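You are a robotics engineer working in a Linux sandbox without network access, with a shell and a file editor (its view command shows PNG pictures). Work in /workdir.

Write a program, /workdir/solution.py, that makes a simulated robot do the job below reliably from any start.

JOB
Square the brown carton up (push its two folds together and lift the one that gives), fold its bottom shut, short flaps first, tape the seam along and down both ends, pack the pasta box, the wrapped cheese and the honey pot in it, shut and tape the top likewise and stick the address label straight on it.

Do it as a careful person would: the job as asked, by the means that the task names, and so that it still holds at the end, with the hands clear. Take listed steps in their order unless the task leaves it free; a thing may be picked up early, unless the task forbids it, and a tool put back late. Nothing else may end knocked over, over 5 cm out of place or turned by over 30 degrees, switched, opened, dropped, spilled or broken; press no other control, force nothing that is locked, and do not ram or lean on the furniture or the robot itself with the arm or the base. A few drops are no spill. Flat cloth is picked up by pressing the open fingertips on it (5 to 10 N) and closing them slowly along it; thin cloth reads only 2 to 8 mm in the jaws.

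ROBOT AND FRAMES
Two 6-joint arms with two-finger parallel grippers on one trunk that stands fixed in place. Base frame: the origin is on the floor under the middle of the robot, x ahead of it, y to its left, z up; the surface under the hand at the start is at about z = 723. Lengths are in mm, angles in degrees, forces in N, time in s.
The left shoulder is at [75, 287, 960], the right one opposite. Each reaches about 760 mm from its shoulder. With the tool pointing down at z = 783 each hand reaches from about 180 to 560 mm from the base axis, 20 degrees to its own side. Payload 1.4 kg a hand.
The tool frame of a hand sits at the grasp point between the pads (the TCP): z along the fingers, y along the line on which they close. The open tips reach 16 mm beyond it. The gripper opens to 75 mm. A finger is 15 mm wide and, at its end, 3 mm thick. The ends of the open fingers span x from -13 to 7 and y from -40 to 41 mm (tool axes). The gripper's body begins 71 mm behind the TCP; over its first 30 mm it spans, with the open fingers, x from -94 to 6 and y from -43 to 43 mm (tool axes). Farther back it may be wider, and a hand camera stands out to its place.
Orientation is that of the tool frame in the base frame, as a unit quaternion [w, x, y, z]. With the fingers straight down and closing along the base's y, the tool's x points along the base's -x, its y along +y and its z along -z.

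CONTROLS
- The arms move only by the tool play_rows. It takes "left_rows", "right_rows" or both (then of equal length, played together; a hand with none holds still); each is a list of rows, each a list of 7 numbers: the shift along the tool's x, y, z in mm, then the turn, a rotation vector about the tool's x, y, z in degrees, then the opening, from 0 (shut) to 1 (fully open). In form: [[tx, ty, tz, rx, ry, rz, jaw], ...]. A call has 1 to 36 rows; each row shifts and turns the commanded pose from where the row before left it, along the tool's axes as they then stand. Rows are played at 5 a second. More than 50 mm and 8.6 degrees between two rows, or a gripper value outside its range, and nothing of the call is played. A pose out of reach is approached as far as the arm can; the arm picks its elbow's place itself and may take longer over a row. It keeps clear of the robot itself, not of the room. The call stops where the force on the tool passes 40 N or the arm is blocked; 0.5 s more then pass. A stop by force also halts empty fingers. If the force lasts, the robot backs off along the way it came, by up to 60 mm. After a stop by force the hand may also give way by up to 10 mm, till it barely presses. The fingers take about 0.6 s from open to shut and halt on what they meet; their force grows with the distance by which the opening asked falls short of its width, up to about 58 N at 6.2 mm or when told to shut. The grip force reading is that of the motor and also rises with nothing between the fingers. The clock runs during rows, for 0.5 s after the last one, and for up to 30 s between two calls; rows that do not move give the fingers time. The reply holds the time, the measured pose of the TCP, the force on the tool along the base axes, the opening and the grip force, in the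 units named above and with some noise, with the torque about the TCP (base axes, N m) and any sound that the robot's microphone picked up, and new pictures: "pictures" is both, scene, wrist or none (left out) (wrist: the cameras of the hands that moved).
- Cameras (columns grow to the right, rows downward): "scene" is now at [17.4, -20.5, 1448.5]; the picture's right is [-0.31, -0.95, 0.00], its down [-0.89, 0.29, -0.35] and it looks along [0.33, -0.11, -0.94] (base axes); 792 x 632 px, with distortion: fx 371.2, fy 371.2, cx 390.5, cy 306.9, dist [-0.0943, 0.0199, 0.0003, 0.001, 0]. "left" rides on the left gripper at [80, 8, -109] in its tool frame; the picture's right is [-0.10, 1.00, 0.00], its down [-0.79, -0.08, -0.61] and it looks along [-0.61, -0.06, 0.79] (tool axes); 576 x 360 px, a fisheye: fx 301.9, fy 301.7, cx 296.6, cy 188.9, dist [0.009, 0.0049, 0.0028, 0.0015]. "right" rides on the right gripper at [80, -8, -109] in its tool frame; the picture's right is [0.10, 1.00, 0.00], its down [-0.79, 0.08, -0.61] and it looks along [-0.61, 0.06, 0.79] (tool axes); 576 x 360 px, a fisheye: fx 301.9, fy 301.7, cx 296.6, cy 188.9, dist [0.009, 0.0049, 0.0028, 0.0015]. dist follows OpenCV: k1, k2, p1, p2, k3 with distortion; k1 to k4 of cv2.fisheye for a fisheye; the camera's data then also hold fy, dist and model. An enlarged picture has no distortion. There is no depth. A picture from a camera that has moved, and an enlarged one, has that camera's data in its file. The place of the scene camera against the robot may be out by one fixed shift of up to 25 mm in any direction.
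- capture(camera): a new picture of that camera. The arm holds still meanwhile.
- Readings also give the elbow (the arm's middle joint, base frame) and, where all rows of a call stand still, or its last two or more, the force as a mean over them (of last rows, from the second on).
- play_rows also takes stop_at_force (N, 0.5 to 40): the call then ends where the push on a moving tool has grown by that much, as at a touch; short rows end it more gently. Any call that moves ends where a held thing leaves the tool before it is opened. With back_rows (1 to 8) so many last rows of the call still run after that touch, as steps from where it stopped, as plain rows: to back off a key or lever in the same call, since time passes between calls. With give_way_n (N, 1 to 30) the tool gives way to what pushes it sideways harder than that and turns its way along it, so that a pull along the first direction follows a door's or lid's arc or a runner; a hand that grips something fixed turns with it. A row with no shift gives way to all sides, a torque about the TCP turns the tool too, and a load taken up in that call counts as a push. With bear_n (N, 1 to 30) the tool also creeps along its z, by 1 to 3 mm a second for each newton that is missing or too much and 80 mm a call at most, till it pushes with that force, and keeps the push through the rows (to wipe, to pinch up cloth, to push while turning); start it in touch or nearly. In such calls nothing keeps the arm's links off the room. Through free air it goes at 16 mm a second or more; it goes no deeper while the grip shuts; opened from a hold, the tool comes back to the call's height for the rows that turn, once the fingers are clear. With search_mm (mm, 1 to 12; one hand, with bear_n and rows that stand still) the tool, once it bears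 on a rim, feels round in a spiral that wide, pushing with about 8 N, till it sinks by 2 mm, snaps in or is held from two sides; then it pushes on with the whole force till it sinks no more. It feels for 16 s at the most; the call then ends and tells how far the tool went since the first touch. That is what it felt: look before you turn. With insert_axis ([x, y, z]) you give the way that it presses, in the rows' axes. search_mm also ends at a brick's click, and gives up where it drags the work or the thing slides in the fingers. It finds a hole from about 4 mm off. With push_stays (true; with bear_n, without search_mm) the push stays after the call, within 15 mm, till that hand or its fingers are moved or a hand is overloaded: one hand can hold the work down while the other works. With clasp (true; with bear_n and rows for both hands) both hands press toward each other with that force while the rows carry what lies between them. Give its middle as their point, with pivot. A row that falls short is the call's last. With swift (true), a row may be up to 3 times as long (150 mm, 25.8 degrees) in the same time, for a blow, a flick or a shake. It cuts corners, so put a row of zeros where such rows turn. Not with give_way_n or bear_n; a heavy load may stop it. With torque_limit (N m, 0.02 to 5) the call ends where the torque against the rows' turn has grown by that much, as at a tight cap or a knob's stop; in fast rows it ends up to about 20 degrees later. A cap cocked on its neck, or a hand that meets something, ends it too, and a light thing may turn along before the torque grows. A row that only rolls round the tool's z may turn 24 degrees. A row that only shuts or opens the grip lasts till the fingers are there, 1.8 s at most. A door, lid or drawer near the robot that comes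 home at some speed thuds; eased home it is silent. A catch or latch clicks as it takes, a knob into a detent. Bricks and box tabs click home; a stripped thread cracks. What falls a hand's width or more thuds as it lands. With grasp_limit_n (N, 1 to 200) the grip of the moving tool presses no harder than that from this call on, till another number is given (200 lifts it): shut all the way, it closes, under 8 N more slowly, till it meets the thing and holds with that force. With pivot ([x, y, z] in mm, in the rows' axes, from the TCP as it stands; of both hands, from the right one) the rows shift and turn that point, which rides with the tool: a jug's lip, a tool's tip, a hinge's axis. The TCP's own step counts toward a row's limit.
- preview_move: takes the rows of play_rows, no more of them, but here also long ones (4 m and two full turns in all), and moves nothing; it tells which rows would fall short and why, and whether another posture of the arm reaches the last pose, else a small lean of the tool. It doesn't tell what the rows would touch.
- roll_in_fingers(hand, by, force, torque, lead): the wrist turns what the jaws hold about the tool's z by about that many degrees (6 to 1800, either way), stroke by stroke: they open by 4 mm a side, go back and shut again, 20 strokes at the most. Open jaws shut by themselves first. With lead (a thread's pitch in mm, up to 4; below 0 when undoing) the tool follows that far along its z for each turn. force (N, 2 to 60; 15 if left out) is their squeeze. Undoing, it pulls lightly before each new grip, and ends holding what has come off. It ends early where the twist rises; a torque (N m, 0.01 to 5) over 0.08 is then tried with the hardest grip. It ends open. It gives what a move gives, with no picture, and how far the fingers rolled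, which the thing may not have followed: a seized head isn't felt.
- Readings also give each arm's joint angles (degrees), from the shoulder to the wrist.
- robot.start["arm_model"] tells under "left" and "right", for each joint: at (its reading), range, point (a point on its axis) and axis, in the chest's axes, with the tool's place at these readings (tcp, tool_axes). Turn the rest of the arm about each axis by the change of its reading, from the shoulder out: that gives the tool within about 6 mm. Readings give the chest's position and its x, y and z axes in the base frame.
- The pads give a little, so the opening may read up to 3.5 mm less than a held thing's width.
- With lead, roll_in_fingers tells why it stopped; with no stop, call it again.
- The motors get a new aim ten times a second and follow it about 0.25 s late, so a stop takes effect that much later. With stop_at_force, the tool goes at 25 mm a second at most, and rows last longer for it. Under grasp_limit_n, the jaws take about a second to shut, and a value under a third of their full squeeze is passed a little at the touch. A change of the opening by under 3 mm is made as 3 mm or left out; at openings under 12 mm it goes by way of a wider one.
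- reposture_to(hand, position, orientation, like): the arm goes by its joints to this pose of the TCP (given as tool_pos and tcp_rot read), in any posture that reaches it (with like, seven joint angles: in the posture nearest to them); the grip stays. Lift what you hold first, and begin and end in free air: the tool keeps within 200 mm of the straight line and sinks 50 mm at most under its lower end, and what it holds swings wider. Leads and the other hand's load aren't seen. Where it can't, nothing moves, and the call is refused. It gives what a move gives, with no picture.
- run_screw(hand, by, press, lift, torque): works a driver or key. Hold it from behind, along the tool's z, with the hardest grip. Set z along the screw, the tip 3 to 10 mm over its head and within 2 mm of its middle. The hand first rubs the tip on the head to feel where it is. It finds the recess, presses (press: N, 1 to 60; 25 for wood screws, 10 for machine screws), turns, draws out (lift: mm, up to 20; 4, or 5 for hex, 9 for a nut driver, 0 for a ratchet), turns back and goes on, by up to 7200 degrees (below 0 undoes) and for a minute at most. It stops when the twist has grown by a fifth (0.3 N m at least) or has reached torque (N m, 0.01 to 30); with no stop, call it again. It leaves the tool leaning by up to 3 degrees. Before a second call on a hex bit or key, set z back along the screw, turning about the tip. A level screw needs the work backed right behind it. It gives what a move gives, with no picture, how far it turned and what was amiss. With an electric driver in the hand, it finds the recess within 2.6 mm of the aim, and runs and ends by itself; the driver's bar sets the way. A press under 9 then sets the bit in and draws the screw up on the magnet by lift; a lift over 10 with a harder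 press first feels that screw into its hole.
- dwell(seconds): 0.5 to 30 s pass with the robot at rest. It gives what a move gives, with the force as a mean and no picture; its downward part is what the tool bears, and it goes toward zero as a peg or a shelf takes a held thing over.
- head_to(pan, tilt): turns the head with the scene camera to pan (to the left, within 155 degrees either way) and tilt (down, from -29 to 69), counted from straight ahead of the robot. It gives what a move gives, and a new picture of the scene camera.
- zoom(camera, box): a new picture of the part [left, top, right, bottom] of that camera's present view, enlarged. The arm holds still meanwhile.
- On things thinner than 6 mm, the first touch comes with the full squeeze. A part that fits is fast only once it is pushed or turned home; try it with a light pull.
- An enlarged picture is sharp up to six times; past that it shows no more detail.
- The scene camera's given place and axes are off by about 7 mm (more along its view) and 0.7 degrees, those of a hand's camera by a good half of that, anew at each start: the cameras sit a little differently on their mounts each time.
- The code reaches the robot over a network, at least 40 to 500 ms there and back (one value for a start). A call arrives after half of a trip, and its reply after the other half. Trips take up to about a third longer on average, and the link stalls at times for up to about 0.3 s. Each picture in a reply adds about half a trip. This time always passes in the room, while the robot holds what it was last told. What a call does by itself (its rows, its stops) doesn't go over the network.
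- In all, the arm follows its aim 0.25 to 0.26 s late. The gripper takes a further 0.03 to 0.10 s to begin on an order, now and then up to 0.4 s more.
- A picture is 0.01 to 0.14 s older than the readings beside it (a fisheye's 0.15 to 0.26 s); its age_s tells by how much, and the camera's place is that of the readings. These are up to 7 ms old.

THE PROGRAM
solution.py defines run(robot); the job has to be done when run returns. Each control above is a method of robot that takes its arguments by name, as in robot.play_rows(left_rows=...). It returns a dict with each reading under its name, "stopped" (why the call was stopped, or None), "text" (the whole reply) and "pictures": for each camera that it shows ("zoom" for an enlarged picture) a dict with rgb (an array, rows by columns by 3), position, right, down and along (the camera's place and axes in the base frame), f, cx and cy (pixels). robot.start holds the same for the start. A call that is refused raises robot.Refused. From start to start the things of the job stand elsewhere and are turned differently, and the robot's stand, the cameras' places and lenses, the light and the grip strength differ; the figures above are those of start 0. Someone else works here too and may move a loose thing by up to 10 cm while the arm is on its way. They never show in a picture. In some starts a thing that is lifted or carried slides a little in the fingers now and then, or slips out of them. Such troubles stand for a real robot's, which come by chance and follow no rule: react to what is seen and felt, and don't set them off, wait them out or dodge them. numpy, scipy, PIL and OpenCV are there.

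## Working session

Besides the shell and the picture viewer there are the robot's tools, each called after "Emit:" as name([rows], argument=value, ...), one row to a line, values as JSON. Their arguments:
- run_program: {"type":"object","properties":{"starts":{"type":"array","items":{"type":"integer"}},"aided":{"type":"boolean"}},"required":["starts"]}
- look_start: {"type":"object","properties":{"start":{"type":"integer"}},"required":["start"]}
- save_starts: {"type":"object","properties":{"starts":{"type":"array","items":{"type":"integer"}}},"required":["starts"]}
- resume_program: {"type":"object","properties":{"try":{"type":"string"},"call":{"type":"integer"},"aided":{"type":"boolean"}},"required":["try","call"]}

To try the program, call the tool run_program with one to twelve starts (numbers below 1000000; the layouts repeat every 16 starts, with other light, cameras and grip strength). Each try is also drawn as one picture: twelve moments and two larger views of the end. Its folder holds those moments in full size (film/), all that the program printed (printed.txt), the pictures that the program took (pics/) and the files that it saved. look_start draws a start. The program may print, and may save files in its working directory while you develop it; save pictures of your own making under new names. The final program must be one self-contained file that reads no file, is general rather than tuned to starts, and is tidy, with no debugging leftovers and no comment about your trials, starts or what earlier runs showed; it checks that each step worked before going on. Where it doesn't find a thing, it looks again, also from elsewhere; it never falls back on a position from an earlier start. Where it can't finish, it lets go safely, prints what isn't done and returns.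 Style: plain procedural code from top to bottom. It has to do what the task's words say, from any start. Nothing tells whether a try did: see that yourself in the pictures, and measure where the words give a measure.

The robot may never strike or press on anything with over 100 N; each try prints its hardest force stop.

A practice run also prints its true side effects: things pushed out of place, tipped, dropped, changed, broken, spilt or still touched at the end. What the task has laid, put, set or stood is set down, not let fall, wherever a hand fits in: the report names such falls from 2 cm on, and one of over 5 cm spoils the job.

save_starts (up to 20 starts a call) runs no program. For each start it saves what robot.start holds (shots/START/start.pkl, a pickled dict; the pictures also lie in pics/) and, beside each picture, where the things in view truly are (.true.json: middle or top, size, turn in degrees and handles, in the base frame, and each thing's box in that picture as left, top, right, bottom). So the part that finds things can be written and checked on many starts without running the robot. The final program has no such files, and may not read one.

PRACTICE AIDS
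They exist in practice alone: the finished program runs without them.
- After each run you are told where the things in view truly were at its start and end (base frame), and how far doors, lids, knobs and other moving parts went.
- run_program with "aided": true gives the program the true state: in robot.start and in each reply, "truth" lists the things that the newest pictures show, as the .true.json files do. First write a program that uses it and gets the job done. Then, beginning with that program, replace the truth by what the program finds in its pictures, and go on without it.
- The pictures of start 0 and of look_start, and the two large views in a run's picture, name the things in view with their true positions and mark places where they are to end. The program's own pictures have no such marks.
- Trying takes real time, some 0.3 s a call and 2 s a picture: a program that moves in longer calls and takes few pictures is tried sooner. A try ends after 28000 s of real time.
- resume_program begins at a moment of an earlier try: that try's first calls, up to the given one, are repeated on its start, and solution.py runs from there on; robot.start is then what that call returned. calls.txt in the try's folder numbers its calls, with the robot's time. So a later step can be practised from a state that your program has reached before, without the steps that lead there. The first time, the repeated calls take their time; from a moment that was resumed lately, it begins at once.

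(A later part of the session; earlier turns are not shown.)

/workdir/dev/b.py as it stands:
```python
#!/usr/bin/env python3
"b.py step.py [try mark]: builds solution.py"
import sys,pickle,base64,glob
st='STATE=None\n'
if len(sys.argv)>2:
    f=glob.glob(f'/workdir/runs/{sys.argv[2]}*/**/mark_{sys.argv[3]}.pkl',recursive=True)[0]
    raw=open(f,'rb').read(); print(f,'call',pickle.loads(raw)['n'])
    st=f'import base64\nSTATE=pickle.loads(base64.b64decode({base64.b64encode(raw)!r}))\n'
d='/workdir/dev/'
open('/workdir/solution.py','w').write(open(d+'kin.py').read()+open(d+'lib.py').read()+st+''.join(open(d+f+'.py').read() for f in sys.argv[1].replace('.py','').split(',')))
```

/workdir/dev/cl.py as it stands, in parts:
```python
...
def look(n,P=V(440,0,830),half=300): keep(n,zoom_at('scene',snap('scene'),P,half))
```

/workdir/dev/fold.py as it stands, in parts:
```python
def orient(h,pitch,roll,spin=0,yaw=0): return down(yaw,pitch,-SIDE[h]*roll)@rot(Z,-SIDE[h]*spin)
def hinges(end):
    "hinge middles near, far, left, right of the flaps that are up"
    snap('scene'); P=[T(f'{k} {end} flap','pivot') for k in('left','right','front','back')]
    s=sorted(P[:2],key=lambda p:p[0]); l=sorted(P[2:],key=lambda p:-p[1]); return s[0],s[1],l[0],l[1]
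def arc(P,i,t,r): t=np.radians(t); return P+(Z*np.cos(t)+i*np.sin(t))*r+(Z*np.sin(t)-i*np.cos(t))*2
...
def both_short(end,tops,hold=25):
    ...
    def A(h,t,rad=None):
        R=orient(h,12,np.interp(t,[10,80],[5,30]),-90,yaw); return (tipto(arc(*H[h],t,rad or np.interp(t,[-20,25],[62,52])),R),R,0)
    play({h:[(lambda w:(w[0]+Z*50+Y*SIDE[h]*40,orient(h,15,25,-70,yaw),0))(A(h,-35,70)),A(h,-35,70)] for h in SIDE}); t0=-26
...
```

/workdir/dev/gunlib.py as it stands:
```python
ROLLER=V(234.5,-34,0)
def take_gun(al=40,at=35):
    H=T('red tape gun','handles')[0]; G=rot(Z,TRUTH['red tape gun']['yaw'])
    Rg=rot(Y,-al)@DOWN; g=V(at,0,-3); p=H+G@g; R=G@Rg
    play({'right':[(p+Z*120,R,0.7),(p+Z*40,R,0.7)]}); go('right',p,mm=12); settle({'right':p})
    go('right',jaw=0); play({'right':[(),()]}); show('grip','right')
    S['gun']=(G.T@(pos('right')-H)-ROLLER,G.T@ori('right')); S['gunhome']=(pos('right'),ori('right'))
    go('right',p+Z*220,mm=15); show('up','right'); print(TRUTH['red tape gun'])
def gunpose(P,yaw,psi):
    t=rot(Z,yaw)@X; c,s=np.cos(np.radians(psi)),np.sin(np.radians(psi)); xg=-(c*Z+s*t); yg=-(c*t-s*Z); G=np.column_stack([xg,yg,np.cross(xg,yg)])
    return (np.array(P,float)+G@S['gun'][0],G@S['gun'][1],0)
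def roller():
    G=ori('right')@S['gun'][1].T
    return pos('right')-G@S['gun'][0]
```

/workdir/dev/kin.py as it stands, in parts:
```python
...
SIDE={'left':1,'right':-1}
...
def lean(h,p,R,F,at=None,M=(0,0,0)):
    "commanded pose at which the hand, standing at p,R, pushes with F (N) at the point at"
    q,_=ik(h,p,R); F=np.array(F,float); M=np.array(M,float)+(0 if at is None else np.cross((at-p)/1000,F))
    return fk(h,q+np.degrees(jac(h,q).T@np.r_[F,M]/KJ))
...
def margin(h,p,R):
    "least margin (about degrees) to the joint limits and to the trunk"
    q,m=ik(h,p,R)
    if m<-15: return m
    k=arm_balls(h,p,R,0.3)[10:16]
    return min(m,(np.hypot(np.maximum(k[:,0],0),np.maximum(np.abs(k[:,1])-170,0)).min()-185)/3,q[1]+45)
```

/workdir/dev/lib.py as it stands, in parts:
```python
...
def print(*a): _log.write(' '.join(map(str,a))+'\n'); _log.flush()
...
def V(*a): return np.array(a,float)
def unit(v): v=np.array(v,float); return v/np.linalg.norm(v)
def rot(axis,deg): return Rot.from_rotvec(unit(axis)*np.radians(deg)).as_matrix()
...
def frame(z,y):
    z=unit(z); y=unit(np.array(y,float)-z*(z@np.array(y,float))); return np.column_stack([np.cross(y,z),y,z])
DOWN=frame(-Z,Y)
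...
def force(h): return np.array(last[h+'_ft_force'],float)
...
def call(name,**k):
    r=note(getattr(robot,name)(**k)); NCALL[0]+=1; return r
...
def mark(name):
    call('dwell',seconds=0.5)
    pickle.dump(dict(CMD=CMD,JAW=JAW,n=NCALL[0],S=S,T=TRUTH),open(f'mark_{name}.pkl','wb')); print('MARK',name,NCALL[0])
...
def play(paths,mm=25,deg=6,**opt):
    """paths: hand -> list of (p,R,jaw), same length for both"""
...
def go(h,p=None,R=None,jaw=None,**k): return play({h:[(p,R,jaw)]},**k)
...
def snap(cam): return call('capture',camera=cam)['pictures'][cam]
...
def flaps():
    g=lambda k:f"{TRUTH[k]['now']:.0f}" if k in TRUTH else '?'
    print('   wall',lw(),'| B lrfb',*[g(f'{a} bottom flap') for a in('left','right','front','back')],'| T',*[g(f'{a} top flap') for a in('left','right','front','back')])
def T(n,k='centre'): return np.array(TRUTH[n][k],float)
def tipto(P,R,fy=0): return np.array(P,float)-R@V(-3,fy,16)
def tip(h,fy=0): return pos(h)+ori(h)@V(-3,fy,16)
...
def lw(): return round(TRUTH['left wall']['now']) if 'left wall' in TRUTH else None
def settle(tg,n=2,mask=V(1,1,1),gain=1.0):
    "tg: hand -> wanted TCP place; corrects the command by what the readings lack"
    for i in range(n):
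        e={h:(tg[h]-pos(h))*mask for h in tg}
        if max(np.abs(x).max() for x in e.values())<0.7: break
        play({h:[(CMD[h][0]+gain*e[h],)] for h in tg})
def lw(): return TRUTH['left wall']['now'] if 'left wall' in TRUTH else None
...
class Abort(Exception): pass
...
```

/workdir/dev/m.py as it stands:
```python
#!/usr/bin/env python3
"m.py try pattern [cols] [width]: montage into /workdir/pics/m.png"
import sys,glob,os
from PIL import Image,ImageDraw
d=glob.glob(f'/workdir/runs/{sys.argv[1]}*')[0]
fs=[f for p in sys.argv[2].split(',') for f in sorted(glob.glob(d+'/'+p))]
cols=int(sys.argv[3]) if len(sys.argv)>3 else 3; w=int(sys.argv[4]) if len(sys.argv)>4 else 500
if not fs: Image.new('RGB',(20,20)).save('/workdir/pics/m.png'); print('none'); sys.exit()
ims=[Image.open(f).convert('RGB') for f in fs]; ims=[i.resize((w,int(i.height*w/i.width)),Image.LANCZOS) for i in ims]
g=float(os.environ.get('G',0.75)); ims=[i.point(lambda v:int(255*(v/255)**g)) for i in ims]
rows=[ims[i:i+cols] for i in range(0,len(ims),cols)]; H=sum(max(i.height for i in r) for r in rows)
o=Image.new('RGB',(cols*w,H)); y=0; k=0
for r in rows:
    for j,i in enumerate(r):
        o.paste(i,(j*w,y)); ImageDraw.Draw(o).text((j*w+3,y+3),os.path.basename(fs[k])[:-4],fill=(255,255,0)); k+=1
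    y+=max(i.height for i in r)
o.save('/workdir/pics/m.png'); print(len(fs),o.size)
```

View /workdir/pics/m.png

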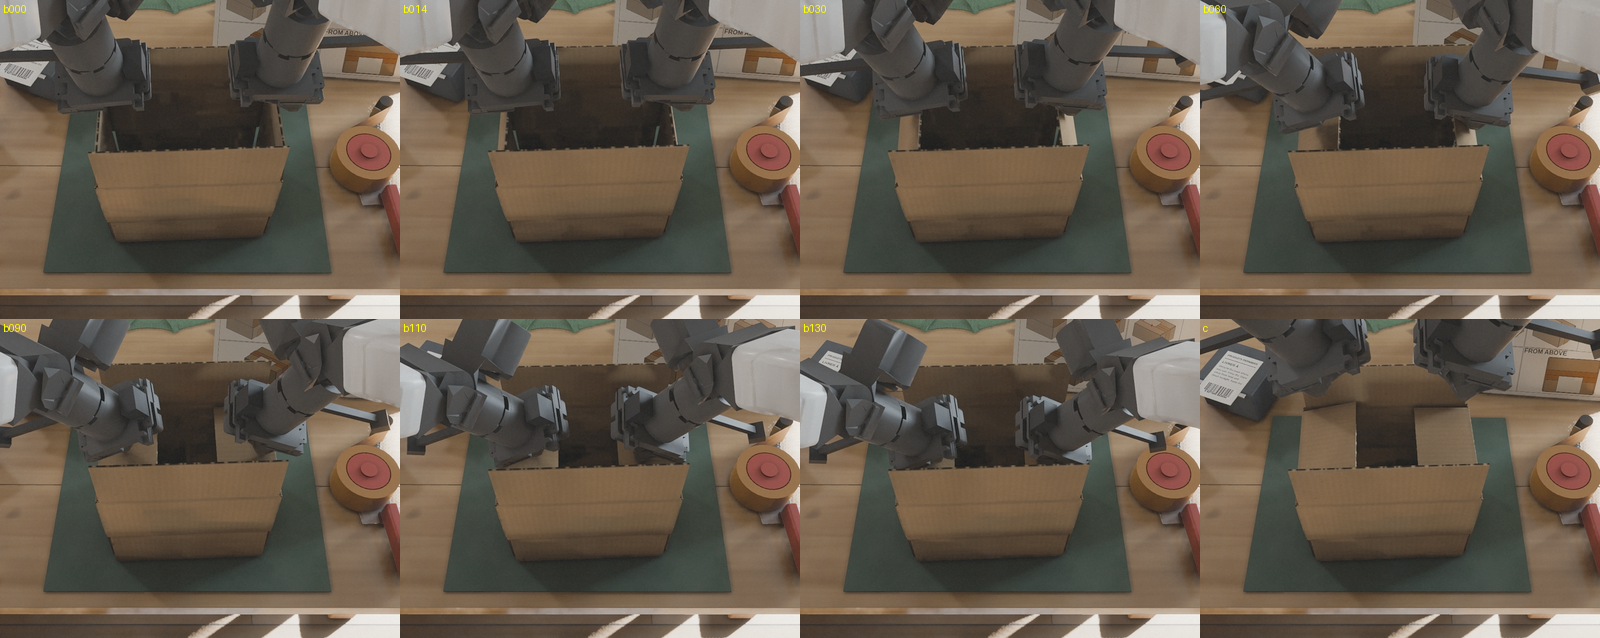

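```bash
cd /workdir/dev
cat >> fold.py <<'EOF'
def both_long(end,tops,hold=20,dx=0):
    n,f,l,r=hinges(end); a=unit(f-n); yaw=np.degrees(np.arctan2(a[1],a[0])); v=np.cross(Z,a); mid=(l+r)/2+a*dx
    H={'left':(l-a*((l-mid)@a),-v),'right':(r-a*((r-mid)@a),v)}
    def A(h,t):
        R=orient(h,15,np.interp(t,[10,75],[8,45]),-90,yaw); return (tipto(arc(*H[h],t,np.interp(t,[-20,20,60],[62,54,60])),R),R,0)
    play({h:[(lambda w:(w[0]+Z*50+Y*SIDE[h]*40,orient(h,20,25,-70,yaw),0))(A(h,-35)),A(h,-35)] for h in SIDE}); t0=-26
    for top in tops:
        r=play({h:[A(h,t) for t in range(t0,top+1,2)] for h in SIDE},mm=12); t0=top
        look(f'l{top:03}'); print(top,'F',force('left'),force('right'),T(f'front {end} flap','pivot'),tip('left')-H['left'][0],tip('right')-H['right'][0]); flaps()
        if r['stopped'] or abs(lw()-90)>25: raise Abort('flap')
    settle({h:A(h,top)[0] for h in SIDE}); call('dwell',seconds=hold); snap('scene'); flaps()
    play({h:[A(h,t) for t in range(top,40,-15)]+[(A(h,45)[0]+Z*40+Y*SIDE[h]*100,)] for h in SIDE},mm=15); look('m'); print('  free'); flaps()
EOF
cat > t28.py <<'EOF'
def main():
    h='right'
    play({'left':[(V(400,250,1030),orient('left',20,30,-40),0)],'right':[(V(430,-200,1040),orient(h,10,45,-60),0)]}); snap('scene')
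    b,f=T('back bottom flap','pivot'),T('front bottom flap','pivot'); c=(b+f)/2; yaw=np.degrees(np.arctan2((b-f)[1],(b-f)[0]))
    def P(c,yaw,up,g,back=0):
        A=rot(Z,yaw)@rot(Y,90); R=A@frame(rot(Z,60)@X,-Z); return (c+rot(Z,yaw)@V(82,0,52+up)-R@V(3,0,16+back),R,g/75)
    play({h:[P(c,yaw,10,40,80),P(c,yaw,0,40)]},mm=15); go(h,jaw=0,grasp_limit_n=30)
    e=V(440,0,c[2])
    play({h:[P(c,yaw,20,0)]+[P(c+(e-c)*k/6,yaw+(-90-yaw)*k/6,20,0) for k in range(1,7)]},mm=15,deg=4); play({h:[P(e,-90,0,0)]},mm=5)
    play({h:[P(e,-90,0,35),P(e,-90,20,35,90)]},mm=15); go(h,V(400,-230,1020),orient(h,20,30,-40),0)
    snap('scene'); flaps(); print(hinges('bottom'))
    mark('x')
    both_long('bottom',(0,14,30,50,70,90))
    mark('long')
EOF
python3 b.py su,cl,fold,t28 045 short
```

```text
/workdir/runs/045_start10/mark_short.pkl call 188
```

Emit:
resume_program(try="045_start10", call=188, aided=true)

```text
start 10: the program ran to its end; ended at 434 s after 17 calls; force stops 0; side effects: parcel back bottom is still touched; parcel front bottom is still touched; picture: runs/046_start10/film.png
truly, at the start (base frame, mm): pasta box middle [517.0, 396.0, 750.0], turned 133.0 degrees; brown carton inside top [407.0, 114.0, 806.0], turned -91.0 degrees; wrapped cheese middle [321.0, 364.0, 740.0], turned 144.0 degrees; honey pot middle [398.0, -456.0, 751.0], turned 46.0 degrees; address label middle [665.0, 279.0, 795.0], turned -112.0 degrees; brown carton back bottom flap middle [356.0, -45.0, 734.0], turned to 0.0 degrees (shut 90.0, open 0.0); brown carton front bottom flap middle [360.0, 115.0, 725.0], turned to 0.0 degrees (shut 90.0, open 0.0); brown carton back wall middle [448.0, -47.0, 734.0], turned to 178.0 degrees (shut 90.0, open 0.0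); brown carton left bottom flap middle [365.0, 155.0, 731.0], turned to 0.0 degrees (shut 90.0, open 0.0); brown carton left wall middle [452.0, 153.0, 731.0], turned to 2.0 degrees (shut 90.0, open 0.0); brown carton back top flap middle [539.0, -50.0, 734.0], turned to 0.0 degrees (shut 90.0, open 0.0); brown carton front top flap middle [543.0, 110.0, 725.0], turned to 0.0 degrees (shut 90.0, open 0.0); brown carton left top flap middle [540.0, 150.0, 731.0], turned to 0.0 degrees (shut 90.0, open 0.0); red tape gun middle [443.0, -330.0, 749.0], turned 4.0 degrees
truly, at the end (base frame, mm): brown carton middle [417.0, 76.0, 854.0], turned -177.0 degrees; pasta box middle [517.0, 396.0, 750.0], turned 133.0 degrees; brown carton inside top [422.0, -6.0, 899.0], turned -177.0 degrees; wrapped cheese middle [321.0, 364.0, 740.0], turned 144.0 degrees; address label middle [665.0, 279.0, 795.0], turned -112.0 degrees; brown carton back bottom flap middle [431.0, -86.0, 946.0], turned to 2.8 degrees (shut 90.0, open 0.0); brown carton front bottom flap middle [418.0, 72.0, 946.0], turned to 4.8 degrees (shut 90.0, open 0.0); brown carton back wall middle [431.0, -88.0, 854.0], turned to 88.5 degrees (shut 90.0, open 0.0); brown carton right bottom flap middle [343.0, -10.0, 903.0], turned to 87.9 degrees (shut 90.0, open 0.0); brown carton left bottom flap middle [507.0, -2.0, 911.0], turned to 76.0 degrees (shut 90.0, open 0.0); brown carton right wall middle [303.0, -13.0, 854.0], turned to 91.5 degrees (shut 90.0, open 0.0); brown carton left wall middle [546.0, 1.0, 854.0], turned to 91.5 degrees (shut 90.0, open 0.0); brown carton back top flap middle [431.0, -87.0, 763.0], turned to 1.2 degrees (shut 90.0, open 0.0); brown carton front top flap middle [417.0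, 75.0, 763.0], turned to 0.6 degrees (shut 90.0, open 0.0); brown carton right top flap middle [303.0, -13.0, 767.0], turned to -0.1 degrees (shut 90.0, open 0.0); brown carton left top flap middle [545.0, 1.0, 767.0], turned to 0.7 degrees (shut 90.0, open 0.0)
truly, parts that move: brown carton back bottom flap turns from 90 (shut) to 0 (open) degrees: 0 at the start, -7.8 to 3.1 on the way, 2.8 at the end; brown carton front bottom flap turns from 90 (shut) to 0 (open) degrees: 0 at the start, 0 to 4.8 on the way, 4.8 at the end; brown carton back wall turns from 90 (shut) to 0 (open) degrees: 178 at the start, 45.1 to 178 on the way, 88.5 at the end; brown carton left bottom flap turns from 90 (shut) to 0 (open) degrees: 0 at the start, -1.2 to 131.1 on the way, 76 at the end; brown carton left wall turns from 90 (shut) to 0 (open) degrees: 2 at the start, 2 to 134.9 on the way, 91.5 at the end; brown carton back top flap turns from 90 (shut) to 0 (open) degrees: 0 at the start, 0 to 4.9 on the way, 1.2 at the end; brown carton front top flap turns from 90 (shut) to 0 (open) degrees: 0 at the start, 0 to 0.6 on the way, 0.6 at the end; brown carton left top flap turns from 90 (shut) to 0 (open) degrees: 0 at the start, 0 to 0.7 on the way, 0.7 at the end
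```

```bash
cd /workdir; head -c 5000 runs/046*/log.txt; python3 dev/m.py 046 'l???.png,m.png' 4 400
```

```text
   wall 91.7 | B lrfb 76 88 1 1 | T 1 -0 1 0
(array([302., -12., 901.]), array([545.,   2., 901.]), array([417.,  77., 905.]), array([431., -86., 905.]))
MARK x 199
  !! arms 3 at row 13 of 14 call 202
  TEXT 202 stopped in row 13 (left hand): the arm was blocked (hand on something outside); the commanded pose is now the measured one
0 F [ 2.7 -1.9  1.8] [3.1 2.2 3.5] [417.  75. 905.] [ 0.7 14.1 60.2] [ -5.1 -11.7  65.9]
   wall 91.5 | B lrfb 76 88 5 3 | T 1 -0 1 1
ABORT flap 204
1 (1600, 319)
```

View /workdir/pics/m.png

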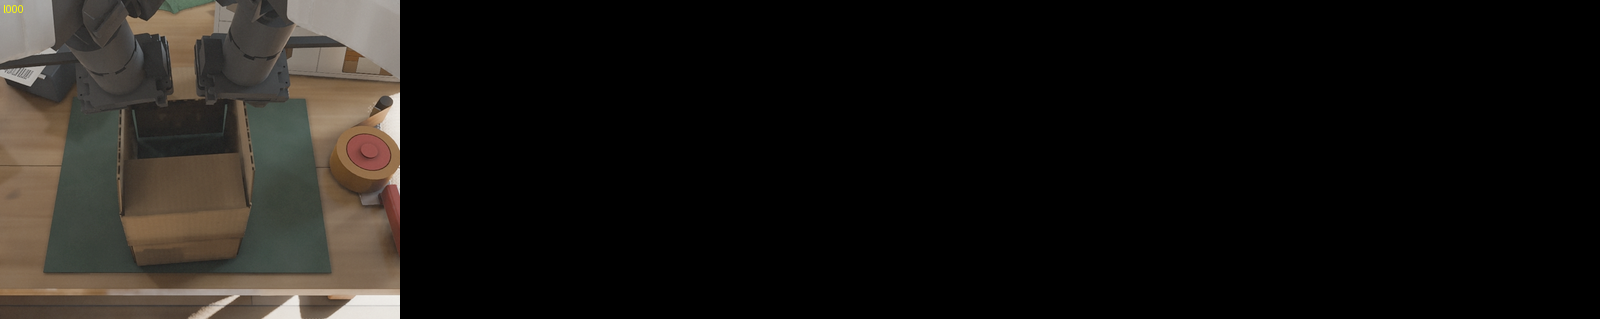

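```bash
cd /workdir/dev; sed -i "s/R=orient(h,15,np.interp(t,\[10,75\],\[8,45\]),-90,yaw); return (tipto(arc(\*H\[h\],t,np.interp(t,\[-20,20,60\],\[62,54,60\]))/R=orient(h,10,np.interp(t,[10,75],[35,45]),-20,yaw); return (tipto(arc(*H[h],t,np.interp(t,[-20,20,60],[66,64,62]))/; s/orient(h,20,25,-70,yaw),0))(A(h,-35)),A(h,-35)\]/orient(h,15,35,-20,yaw),0))(A(h,-35)),A(h,-35)]/" fold.py; cat > t28b.py <<'EOF'
def main():
    both_long('bottom',(6,14,30,50,70,90))
    mark('long')
EOF
python3 b.py su,cl,fold,t28b 046 x
```

```text
/workdir/runs/046_start10/mark_x.pkl call 199
```

Emit:
resume_program(try="046_start10", call=199, aided=true)

```text
start 10: the program ran to its end; ended at 442 s after 15 calls; force stops 1, the hardest at 43 N; side effects: parcel back bottom is still touched; parcel front bottom is still touched; picture: runs/047_start10/film.png
truly, at the start (base frame, mm): pasta box middle [517.0, 396.0, 750.0], turned 133.0 degrees; brown carton inside top [407.0, 114.0, 806.0], turned -91.0 degrees; wrapped cheese middle [321.0, 364.0, 740.0], turned 144.0 degrees; honey pot middle [398.0, -456.0, 751.0], turned 46.0 degrees; address label middle [665.0, 279.0, 795.0], turned -112.0 degrees; brown carton back bottom flap middle [356.0, -45.0, 734.0], turned to 0.0 degrees (shut 90.0, open 0.0); brown carton front bottom flap middle [360.0, 115.0, 725.0], turned to 0.0 degrees (shut 90.0, open 0.0); brown carton back wall middle [448.0, -47.0, 734.0], turned to 178.0 degrees (shut 90.0, open 0.0); brown carton left bottom flap middle [365.0, 155.0, 731.0], turned to 0.0 degrees (shut 90.0, open 0.0); brown carton left wall middle [452.0, 153.0, 731.0], turned to 2.0 degrees (shut 90.0, open 0.0); brown carton back top flap middle [539.0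, -50.0, 734.0], turned to 0.0 degrees (shut 90.0, open 0.0); brown carton front top flap middle [543.0, 110.0, 725.0], turned to 0.0 degrees (shut 90.0, open 0.0); brown carton left top flap middle [540.0, 150.0, 731.0], turned to 0.0 degrees (shut 90.0, open 0.0); red tape gun middle [443.0, -330.0, 749.0], turned 4.0 degrees
truly, at the end (base frame, mm): brown carton middle [420.0, 76.0, 854.0], turned -176.0 degrees; brown carton inside top [426.0, -5.0, 899.0], turned -176.0 degrees; honey pot middle [398.0, -456.0, 751.0], turned 46.0 degrees; address label middle [665.0, 279.0, 795.0], turned -112.0 degrees; brown carton front bottom flap middle [420.0, 69.0, 945.0], turned to 10.0 degrees (shut 90.0, open 0.0); brown carton back bottom flap middle [430.0, -78.0, 945.0], turned to 13.1 degrees (shut 90.0, open 0.0); brown carton back wall middle [431.0, -87.0, 854.0], turned to 90.4 degrees (shut 90.0, open 0.0); brown carton right bottom flap middle [344.0, -12.0, 903.0], turned to 87.9 degrees (shut 90.0, open 0.0); brown carton left bottom flap middle [507.0, 1.0, 910.0], turned to 77.3 degrees (shut 90.0, open 0.0); brown carton right wall middle [304.0, -15.0, 854.0], turned to 89.6 degrees (shut 90.0, open 0.0); brown carton left wall middle [547.0, 3.0, 854.0], turned to 89.6 degrees (shut 90.0, open 0.0); brown carton front top flap middle [420.0, 75.0, 763.0], turned to 1.6 degrees (shut 90.0, open 0.0); brown carton back top flap middle [431.0, -87.0, 763.0], turned to 0.0 degrees (shut 90.0, open 0.0); brown carton right top flap middle [304.0, -14.0, 767.0], turned to -0.1 degrees (shut 90.0, open 0.0); brown carton left top flap middle [546.0, 3.0, 767.0], turned to 0.7 degrees (shut 90.0, open 0.0); red tape gun middle [443.0, -331.0, 749.0], turned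 4.0 degrees
truly, parts that move: brown carton back bottom flap turns from 90 (shut) to 0 (open) degrees: 0 at the start, -2.1 to 13.1 on the way, 13.1 at the end; brown carton front bottom flap turns from 90 (shut) to 0 (open) degrees: 0 at the start, 0 to 11.7 on the way, 10 at the end; brown carton back wall turns from 90 (shut) to 0 (open) degrees: 178 at the start, 88 to 178 on the way, 90.4 at the end; brown carton left bottom flap turns from 90 (shut) to 0 (open) degrees: 0 at the start, 0 to 77.3 on the way, 77.3 at the end; brown carton left wall turns from 90 (shut) to 0 (open) degrees: 2 at the start, 2 to 92 on the way, 89.6 at the end; brown carton back top flap turns from 90 (shut) to 0 (open) degrees: 0 at the start, -0.1 to 1.7 on the way, 0 at the end; brown carton front top flap turns from 90 (shut) to 0 (open) degrees: 0 at the start, -0.1 to 1.7 on the way, 1.6 at the end; brown carton left top flap turns from 90 (shut) to 0 (open) degrees: 0 at the start, 0 to 0.7 on the way, 0.7 at the end
```

```bash
cd /workdir; head -c 5000 runs/047*/log.txt; python3 dev/m.py 047 'l???.png,m.png' 4 400
```

```text
6 F [-6.7  4.4 -3.1] [-8.  -4.  -1.4] [419.  75. 905.] [-0.5 -2.2 63.2] [-10.    1.5  70.5]
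   wall 90.5 | B lrfb 76 88 5 3 | T 1 -0 1 1
14 F [0.3 3.3 5.2] [ 0.5 -3.6  4. ] [419.  75. 905.] [-1.3 -7.2 60.3] [-10.3   7.9  69. ]
   wall 90.5 | B lrfb 76 88 9 8 | T 1 -0 1 1
30 F [ 0.4 13.5 10.6] [  1.6 -12.6  15.4] [419.  75. 905.] [-1.7 -9.8 49.6] [-11.2  15.1  63.4]
   wall 90.0 | B lrfb 76 88 12 11 | T 1 -0 1 1
  TEXT 211 stopped in row 11 (right hand): the force on the tool passed its limit at 43 N (the readings are from after the stop); the commanded pose is now the measured one
50 F [-6.7  7.5  4.2] [ 0.7 -5.7  2.4] [420.  76. 905.] [ 0.4 -3.7 37. ] [-9.8 14.7 55.4]
   wall 89.6 | B lrfb 77 88 10 13 | T 1 -0 2 -0
ABORT flap 213
4 (1600, 319)
```

View /workdir/pics/m.png

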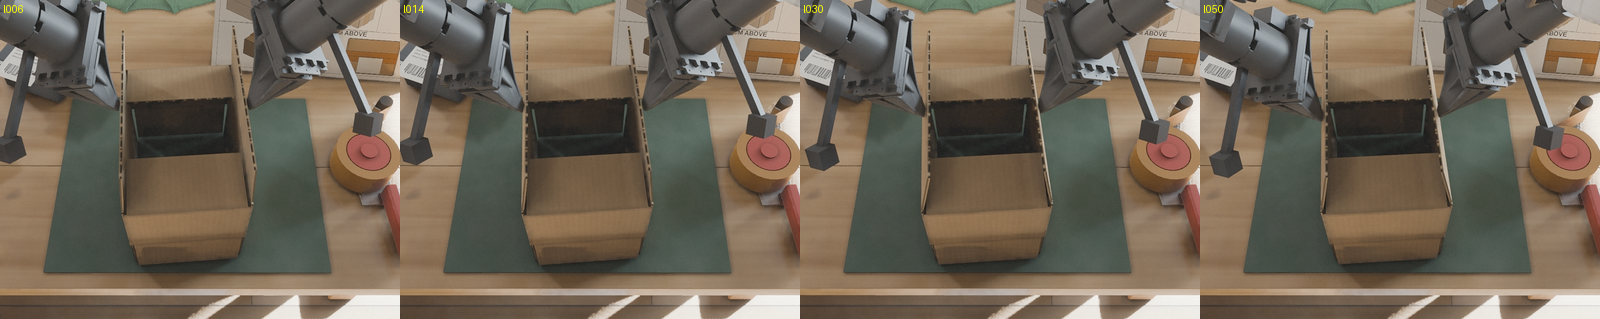

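```bash
cd /workdir/dev
python3 - <<'EOF'
s=open('fold.py').read()
s=s.replace("R=orient(h,12,np.interp(t,[10,80],[5,30]),-90,yaw); return (tipto(arc(*H[h],t,rad or np.interp(t,[-20,25],[62,52])),R),R,0)",
"R=orient(h,12,np.interp(t,[10,80,115,155],[5,30,30,15]),-90,yaw); P=arc(*H[h],t,rad or np.interp(t,[-20,25,60,120,150],[62,56,60,58,54])); n=unit(arc(*H[h],t+1,60)-arc(*H[h],t,60))\n        return (*lean(h,tipto(P,R),R,n*np.interp(t,[-10,40],[0,4]),P),0)")
s=s.replace("settle({h:A(h,top)[0] for h in SIDE}); call('dwell',seconds=hold); snap('scene'); flaps()\n    play({h:[A(h,t) for t in range(top,40,-15)]+[(A(h,45)[0]+Z*80,)]","call('dwell',seconds=hold); snap('scene'); flaps()\n    play({h:[A(h,t) for t in range(top,40,-15)]+[(A(h,45)[0]+Z*80,)]")
open('fold.py','w').write(s)
s=open('t28.py').read()
s=s.replace("    h='right'\n","    h='right'; both_short('bottom',(60,110,140,156))\n",1).replace("(0,14,30,50,70,90)","(14,40,70,90)")
open('t28.py','w').write(s)
EOF
python3 b.py su,cl,fold,t28 045 up
```

```text
/workdir/runs/045_start10/mark_up.pkl call 157
```

Emit:
resume_program(try="045_start10", call=157, aided=true)

```text
start 10: the program ran to its end; ended at 472 s after 54 calls; force stops 0; side effects: none; picture: runs/048_start10/film.png
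truly, at the start (base frame, mm): pasta box middle [517.0, 396.0, 750.0], turned 133.0 degrees; brown carton inside top [407.0, 114.0, 806.0], turned -91.0 degrees; wrapped cheese middle [321.0, 364.0, 740.0], turned 144.0 degrees; honey pot middle [398.0, -456.0, 751.0], turned 46.0 degrees; address label middle [665.0, 279.0, 795.0], turned -112.0 degrees; brown carton back bottom flap middle [356.0, -45.0, 734.0], turned to 0.0 degrees (shut 90.0, open 0.0); brown carton front bottom flap middle [360.0, 115.0, 725.0], turned to 0.0 degrees (shut 90.0, open 0.0); brown carton back wall middle [448.0, -47.0, 734.0], turned to 178.0 degrees (shut 90.0, open 0.0); brown carton left bottom flap middle [365.0, 155.0, 731.0], turned to 0.0 degrees (shut 90.0, open 0.0); brown carton left wall middle [452.0, 153.0, 731.0], turned to 2.0 degrees (shut 90.0, open 0.0); brown carton back top flap middle [539.0, -50.0, 734.0], turned to 0.0 degrees (shut 90.0, open 0.0); brown carton front top flap middle [543.0, 110.0, 725.0], turned to 0.0 degrees (shut 90.0, open 0.0); brown carton left top flap middle [540.0, 150.0, 731.0], turned to 0.0 degrees (shut 90.0, open 0.0); red tape gun middle [443.0, -330.0, 749.0], turned 4.0 degrees
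truly, at the end (base frame, mm): brown carton middle [414.0, 76.0, 854.0], turned -177.0 degrees; pasta box middle [517.0, 396.0, 750.0], turned 133.0 degrees; brown carton inside top [418.0, -5.0, 899.0], turned -177.0 degrees; wrapped cheese middle [321.0, 364.0, 740.0], turned 144.0 degrees; address label middle [665.0, 279.0, 795.0], turned -112.0 degrees; brown carton front bottom flap middle [416.0, 44.0, 930.0], turned to 51.4 degrees (shut 90.0, open 0.0); brown carton back bottom flap middle [419.0, -55.0, 929.0], turned to 53.6 degrees (shut 90.0, open 0.0); brown carton back wall middle [421.0, -87.0, 854.0], turned to 90.9 degrees (shut 90.0, open 0.0); brown carton right bottom flap middle [336.0, -11.0, 895.0], turned to 98.3 degrees (shut 90.0, open 0.0); brown carton left bottom flap middle [499.0, 0.0, 894.0], turned to 99.4 degrees (shut 90.0, open 0.0); brown carton right wall middle [296.0, -12.0, 854.0], turned to 89.1 degrees (shut 90.0, open 0.0); brown carton left wall middle [539.0, 1.0, 854.0], turned to 89.1 degrees (shut 90.0, open 0.0); brown carton front top flap middle [414.0, 78.0, 763.0], turned to -2.4 degrees (shut 90.0, open 0.0); brown carton back top flap middle [420.0, -83.0, 763.0], turned to 6.4 degrees (shut 90.0, open 0.0); brown carton right top flap middle [296.0, -12.0, 767.0], turned to -0.1 degrees (shut 90.0, open 0.0); brown carton left top flap middle [538.0, 1.0, 767.0], turned to 0.7 degrees (shut 90.0, open 0.0)
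truly, parts that move: brown carton back bottom flap turns from 90 (shut) to 0 (open) degrees: 0 at the start, -7.8 to 90.7 on the way, 53.6 at the end; brown carton front bottom flap turns from 90 (shut) to 0 (open) degrees: 0 at the start, -1.8 to 87.3 on the way, 51.4 at the end; brown carton back wall turns from 90 (shut) to 0 (open) degrees: 178 at the start, 45.1 to 178 on the way, 90.9 at the end; brown carton left bottom flap turns from 90 (shut) to 0 (open) degrees: 0 at the start, -1.2 to 163.4 on the way, 99.4 at the end; brown carton left wall turns from 90 (shut) to 0 (open) degrees: 2 at the start, 2 to 134.9 on the way, 89.1 at the end; brown carton back top flap turns from 90 (shut) to 0 (open) degrees: 0 at the start, 0 to 7.3 on the way, 6.4 at the end; brown carton front top flap turns from 90 (shut) to 0 (open) degrees: 0 at the start, -3.4 to 1.1 on the way, -2.4 at the end; brown carton left top flap turns from 90 (shut) to 0 (open) degrees: 0 at the start, 0 to 0.8 on the way, 0.7 at the end
```

```bash
cd /workdir; head -c 5000 runs/048*/log.txt; python3 dev/m.py 048 'b156.png,c.png,l???.png,m.png' 4 400
```

```text
[array([417., 110., 901.]), array([ 426., -134.,  901.])] 2.1124112702290994
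60 F [ 5.6 -1.   4.7] [-0.7 -3.1  2.9] [340. -16. 905.] [  0.5 -43.7  26.7] [-12.   40.2  31.6]
   wall 86.9 | B lrfb 56 58 -0 -1 | T 1 -0 1 0
110 F [-0.2 -0.8  5.5] [-0.2  0.4  4.6] [352. -16. 905.] [  4.8 -53.7 -19.5] [-10.3  51.8 -14.3]
   wall 87.6 | B lrfb 110 119 -1 -1 | T 1 -0 -0 0
140 F [-3.6  0.   2.1] [-3.9  0.5  1.7] [350. -16. 905.] [  0.6 -36.  -42.2] [-13.2  35.3 -37.6]
   wall 87.6 | B lrfb 142 150 -2 -1 | T 1 -0 1 0
156 F [-3.6  0.   1.6] [-5.9  2.7  6.3] [349. -16. 905.] [ -0.6 -23.5 -50.7] [-13.5  25.8 -43.4]
   wall 87.4 | B lrfb 160 162 -2 -1 | T 1 -0 1 0
   wall 87.2 | B lrfb 163 162 -2 -1 | T 1 -0 0 0
  free
   wall 87.5 | B lrfb 108 109 -2 -1 | T 1 -0 -0 0
   wall 90.3 | B lrfb 99 98 -1 1 | T 1 -0 -2 5
(array([295.,  -6., 901.]), array([538.,   3., 901.]), array([413.,  80., 905.]), array([420., -83., 905.]))
MARK x 188
14 F [-0.7  3.7  2.9] [ 0.5 -3.9  4.7] [413.  78. 905.] [-3.1 -5.5 61.3] [-10.4   7.3  68.8]
   wall 89.3 | B lrfb 99 98 8 7 | T 1 -0 -2 5
40 F [2.5 5.9 6. ] [ 2.  -6.1  6.8] [413.  78. 905.] [ -0.6 -27.4  46. ] [-11.6  27.4  51.8]
   wall 89.3 | B lrfb 99 98 30 27 | T 1 -0 -2 5
70 F [-0.7  6.   7.3] [-1.6 -5.7  8.2] [413.  78. 905.] [  1.1 -49.8  21.7] [-13.3  50.4  30.5]
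   wall 89.3 | B lrfb 99 98 65 63 | T 1 -0 -2 5
90 F [-0.8  4.4  7.6] [ 0.4 -5.7  7.6] [413.  78. 905.] [  2.6 -58.    4.2] [-13.8  56.8  11.7]
   wall 89.3 | B lrfb 99 98 85 86 | T 1 -0 -2 5
   wall 89.3 | B lrfb 99 98 87 91 | T 1 -0 -3 7
  free
   wall 89.1 | B lrfb 99 98 51 54 | T 1 -0 -2 6
MARK long 210
7 (1600, 638)
```

View /workdir/pics/m.png

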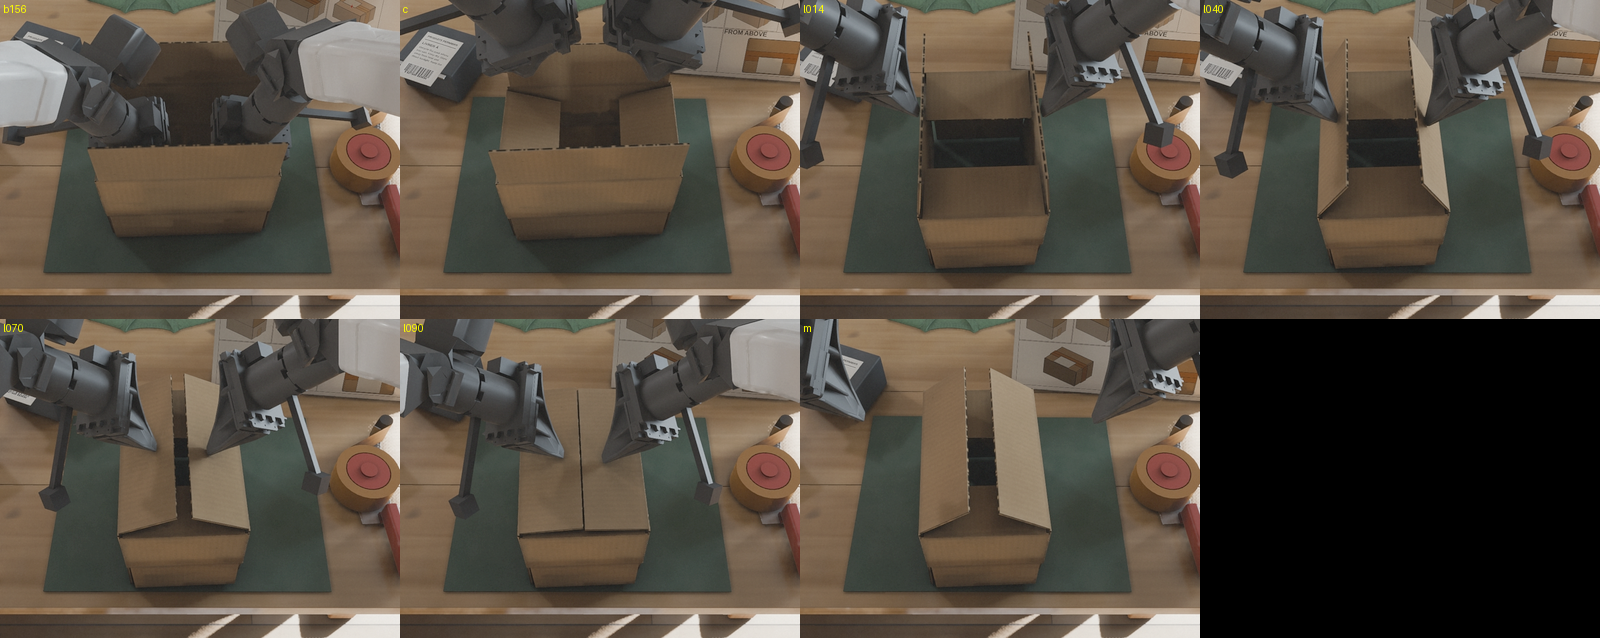

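```bash
cd /workdir/dev
cat > s11.py <<'EOF'
exec(open('off.py').read()); exec(open('gunlib.py').read())
def mg(P,yaw,psi): p,R,j=gunpose(P,yaw,psi); return round(margin('right',p,R))
for top in (907,827):
 res=[]
 for al in (0,10,20,30,40,50):
  for at in (0,35):
   S['gun']=(V(at,0,-3)-ROLLER,rot(Y,-al)@DOWN)
   for x in (390,420,450,480):
    for y in (50,0,-50,-100):
     for yaw in (165,180,195):
      t=rot(Z,yaw)@X; c=V(x,y,top)
      m=[mg(c-t*136-Z*50,yaw,0),mg(c-t*136+Z*12,yaw,0),mg(c+Z*12,yaw,25),mg(c+t*136+Z*12,yaw,50),mg(c+t*136-Z*55,yaw,52),mg(c+t*136-Z*55,yaw,35)]
      res.append((min(m),al,at,x,y,yaw,m))
 res.sort(key=lambda e:-e[0]); print(top)
 for r in res[:10]: print(*r)
 print([r for r in res if r[3]==420 and r[4]==0 and r[5]==180][:4])
EOF
python3 s11.py
```

```text
907
-13 10 35 450 -50 180 [-12, -12, -10, -13, -12, -13]
-15 10 35 420 -50 180 [-13, -13, -12, -15, -15, -15]
-17 20 35 420 -50 180 [-2, -14, -1, -17, -17, -13]
-18 10 0 420 -50 180 [-13, -13, -13, -17, -18, -17]
-18 10 0 450 -50 180 [-12, -18, -11, -15, -15, -14]
-18 10 35 390 -50 180 [-15, -15, -14, -18, -18, -17]
-18 10 35 420 -100 180 [3, -8, 5, -18, -14, -8]
-18 20 35 480 -100 165 [-9, -9, -10, -17, -18, -16]
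-20 10 35 390 50 195 [-12, -20, -10, -16, -15, -12]
-21 20 0 480 -100 165 [-9, -17, -11, -20, -21, -18]
[(-23, 20, 35, 420, 0, 180, [-8, -12, -10, -22, -23, -15]), (-27, 10, 0, 420, 0, 180, [-27, -27, -20, -22, -23, -20]), (-27, 10, 35, 420, 0, 180, [-27, -27, -20, -19, -19, -19]), (-27, 30, 35, 420, 0, 180, [-12, -26, -5, -26, -27, -19])]
827
-16 30 0 390 -50 180 [9, -2, 1, -16, -15, -16]
-18 20 35 450 0 180 [-6, -11, -8, -18, -18, -13]
-18 40 35 390 -50 180 [8, -4, 3, -17, -18, -15]
-19 20 0 450 -50 180 [-10, -19, 0, -17, -17, -11]
-19 20 35 450 50 180 [-15, -15, -14, -19, -18, -16]
-20 20 35 480 -50 165 [-18, -18, -16, -20, -19, -20]
-20 40 35 390 0 180 [3, -5, -5, -18, -18, -20]
-21 20 35 480 -100 165 [-9, -9, -10, -17, -21, -16]
-21 30 0 450 -100 165 [0, 0, -7, -17, -16, -21]
-21 30 35 420 -50 180 [1, -9, 4, -21, -16, -15]
[(-22, 20, 35, 420, 0, 180, [-8, -8, -10, -22, -20, -15]), (-26, 40, 0, 420, 0, 180, [-14, -26, -4, -18, -17, -19]), (-27, 30, 35, 420, 0, 180, [1, -9, -5, -26, -27, -18]), (-28, 20, 0, 420, 0, 180, [-8, -8, -11, -26, -28, -17])]
```

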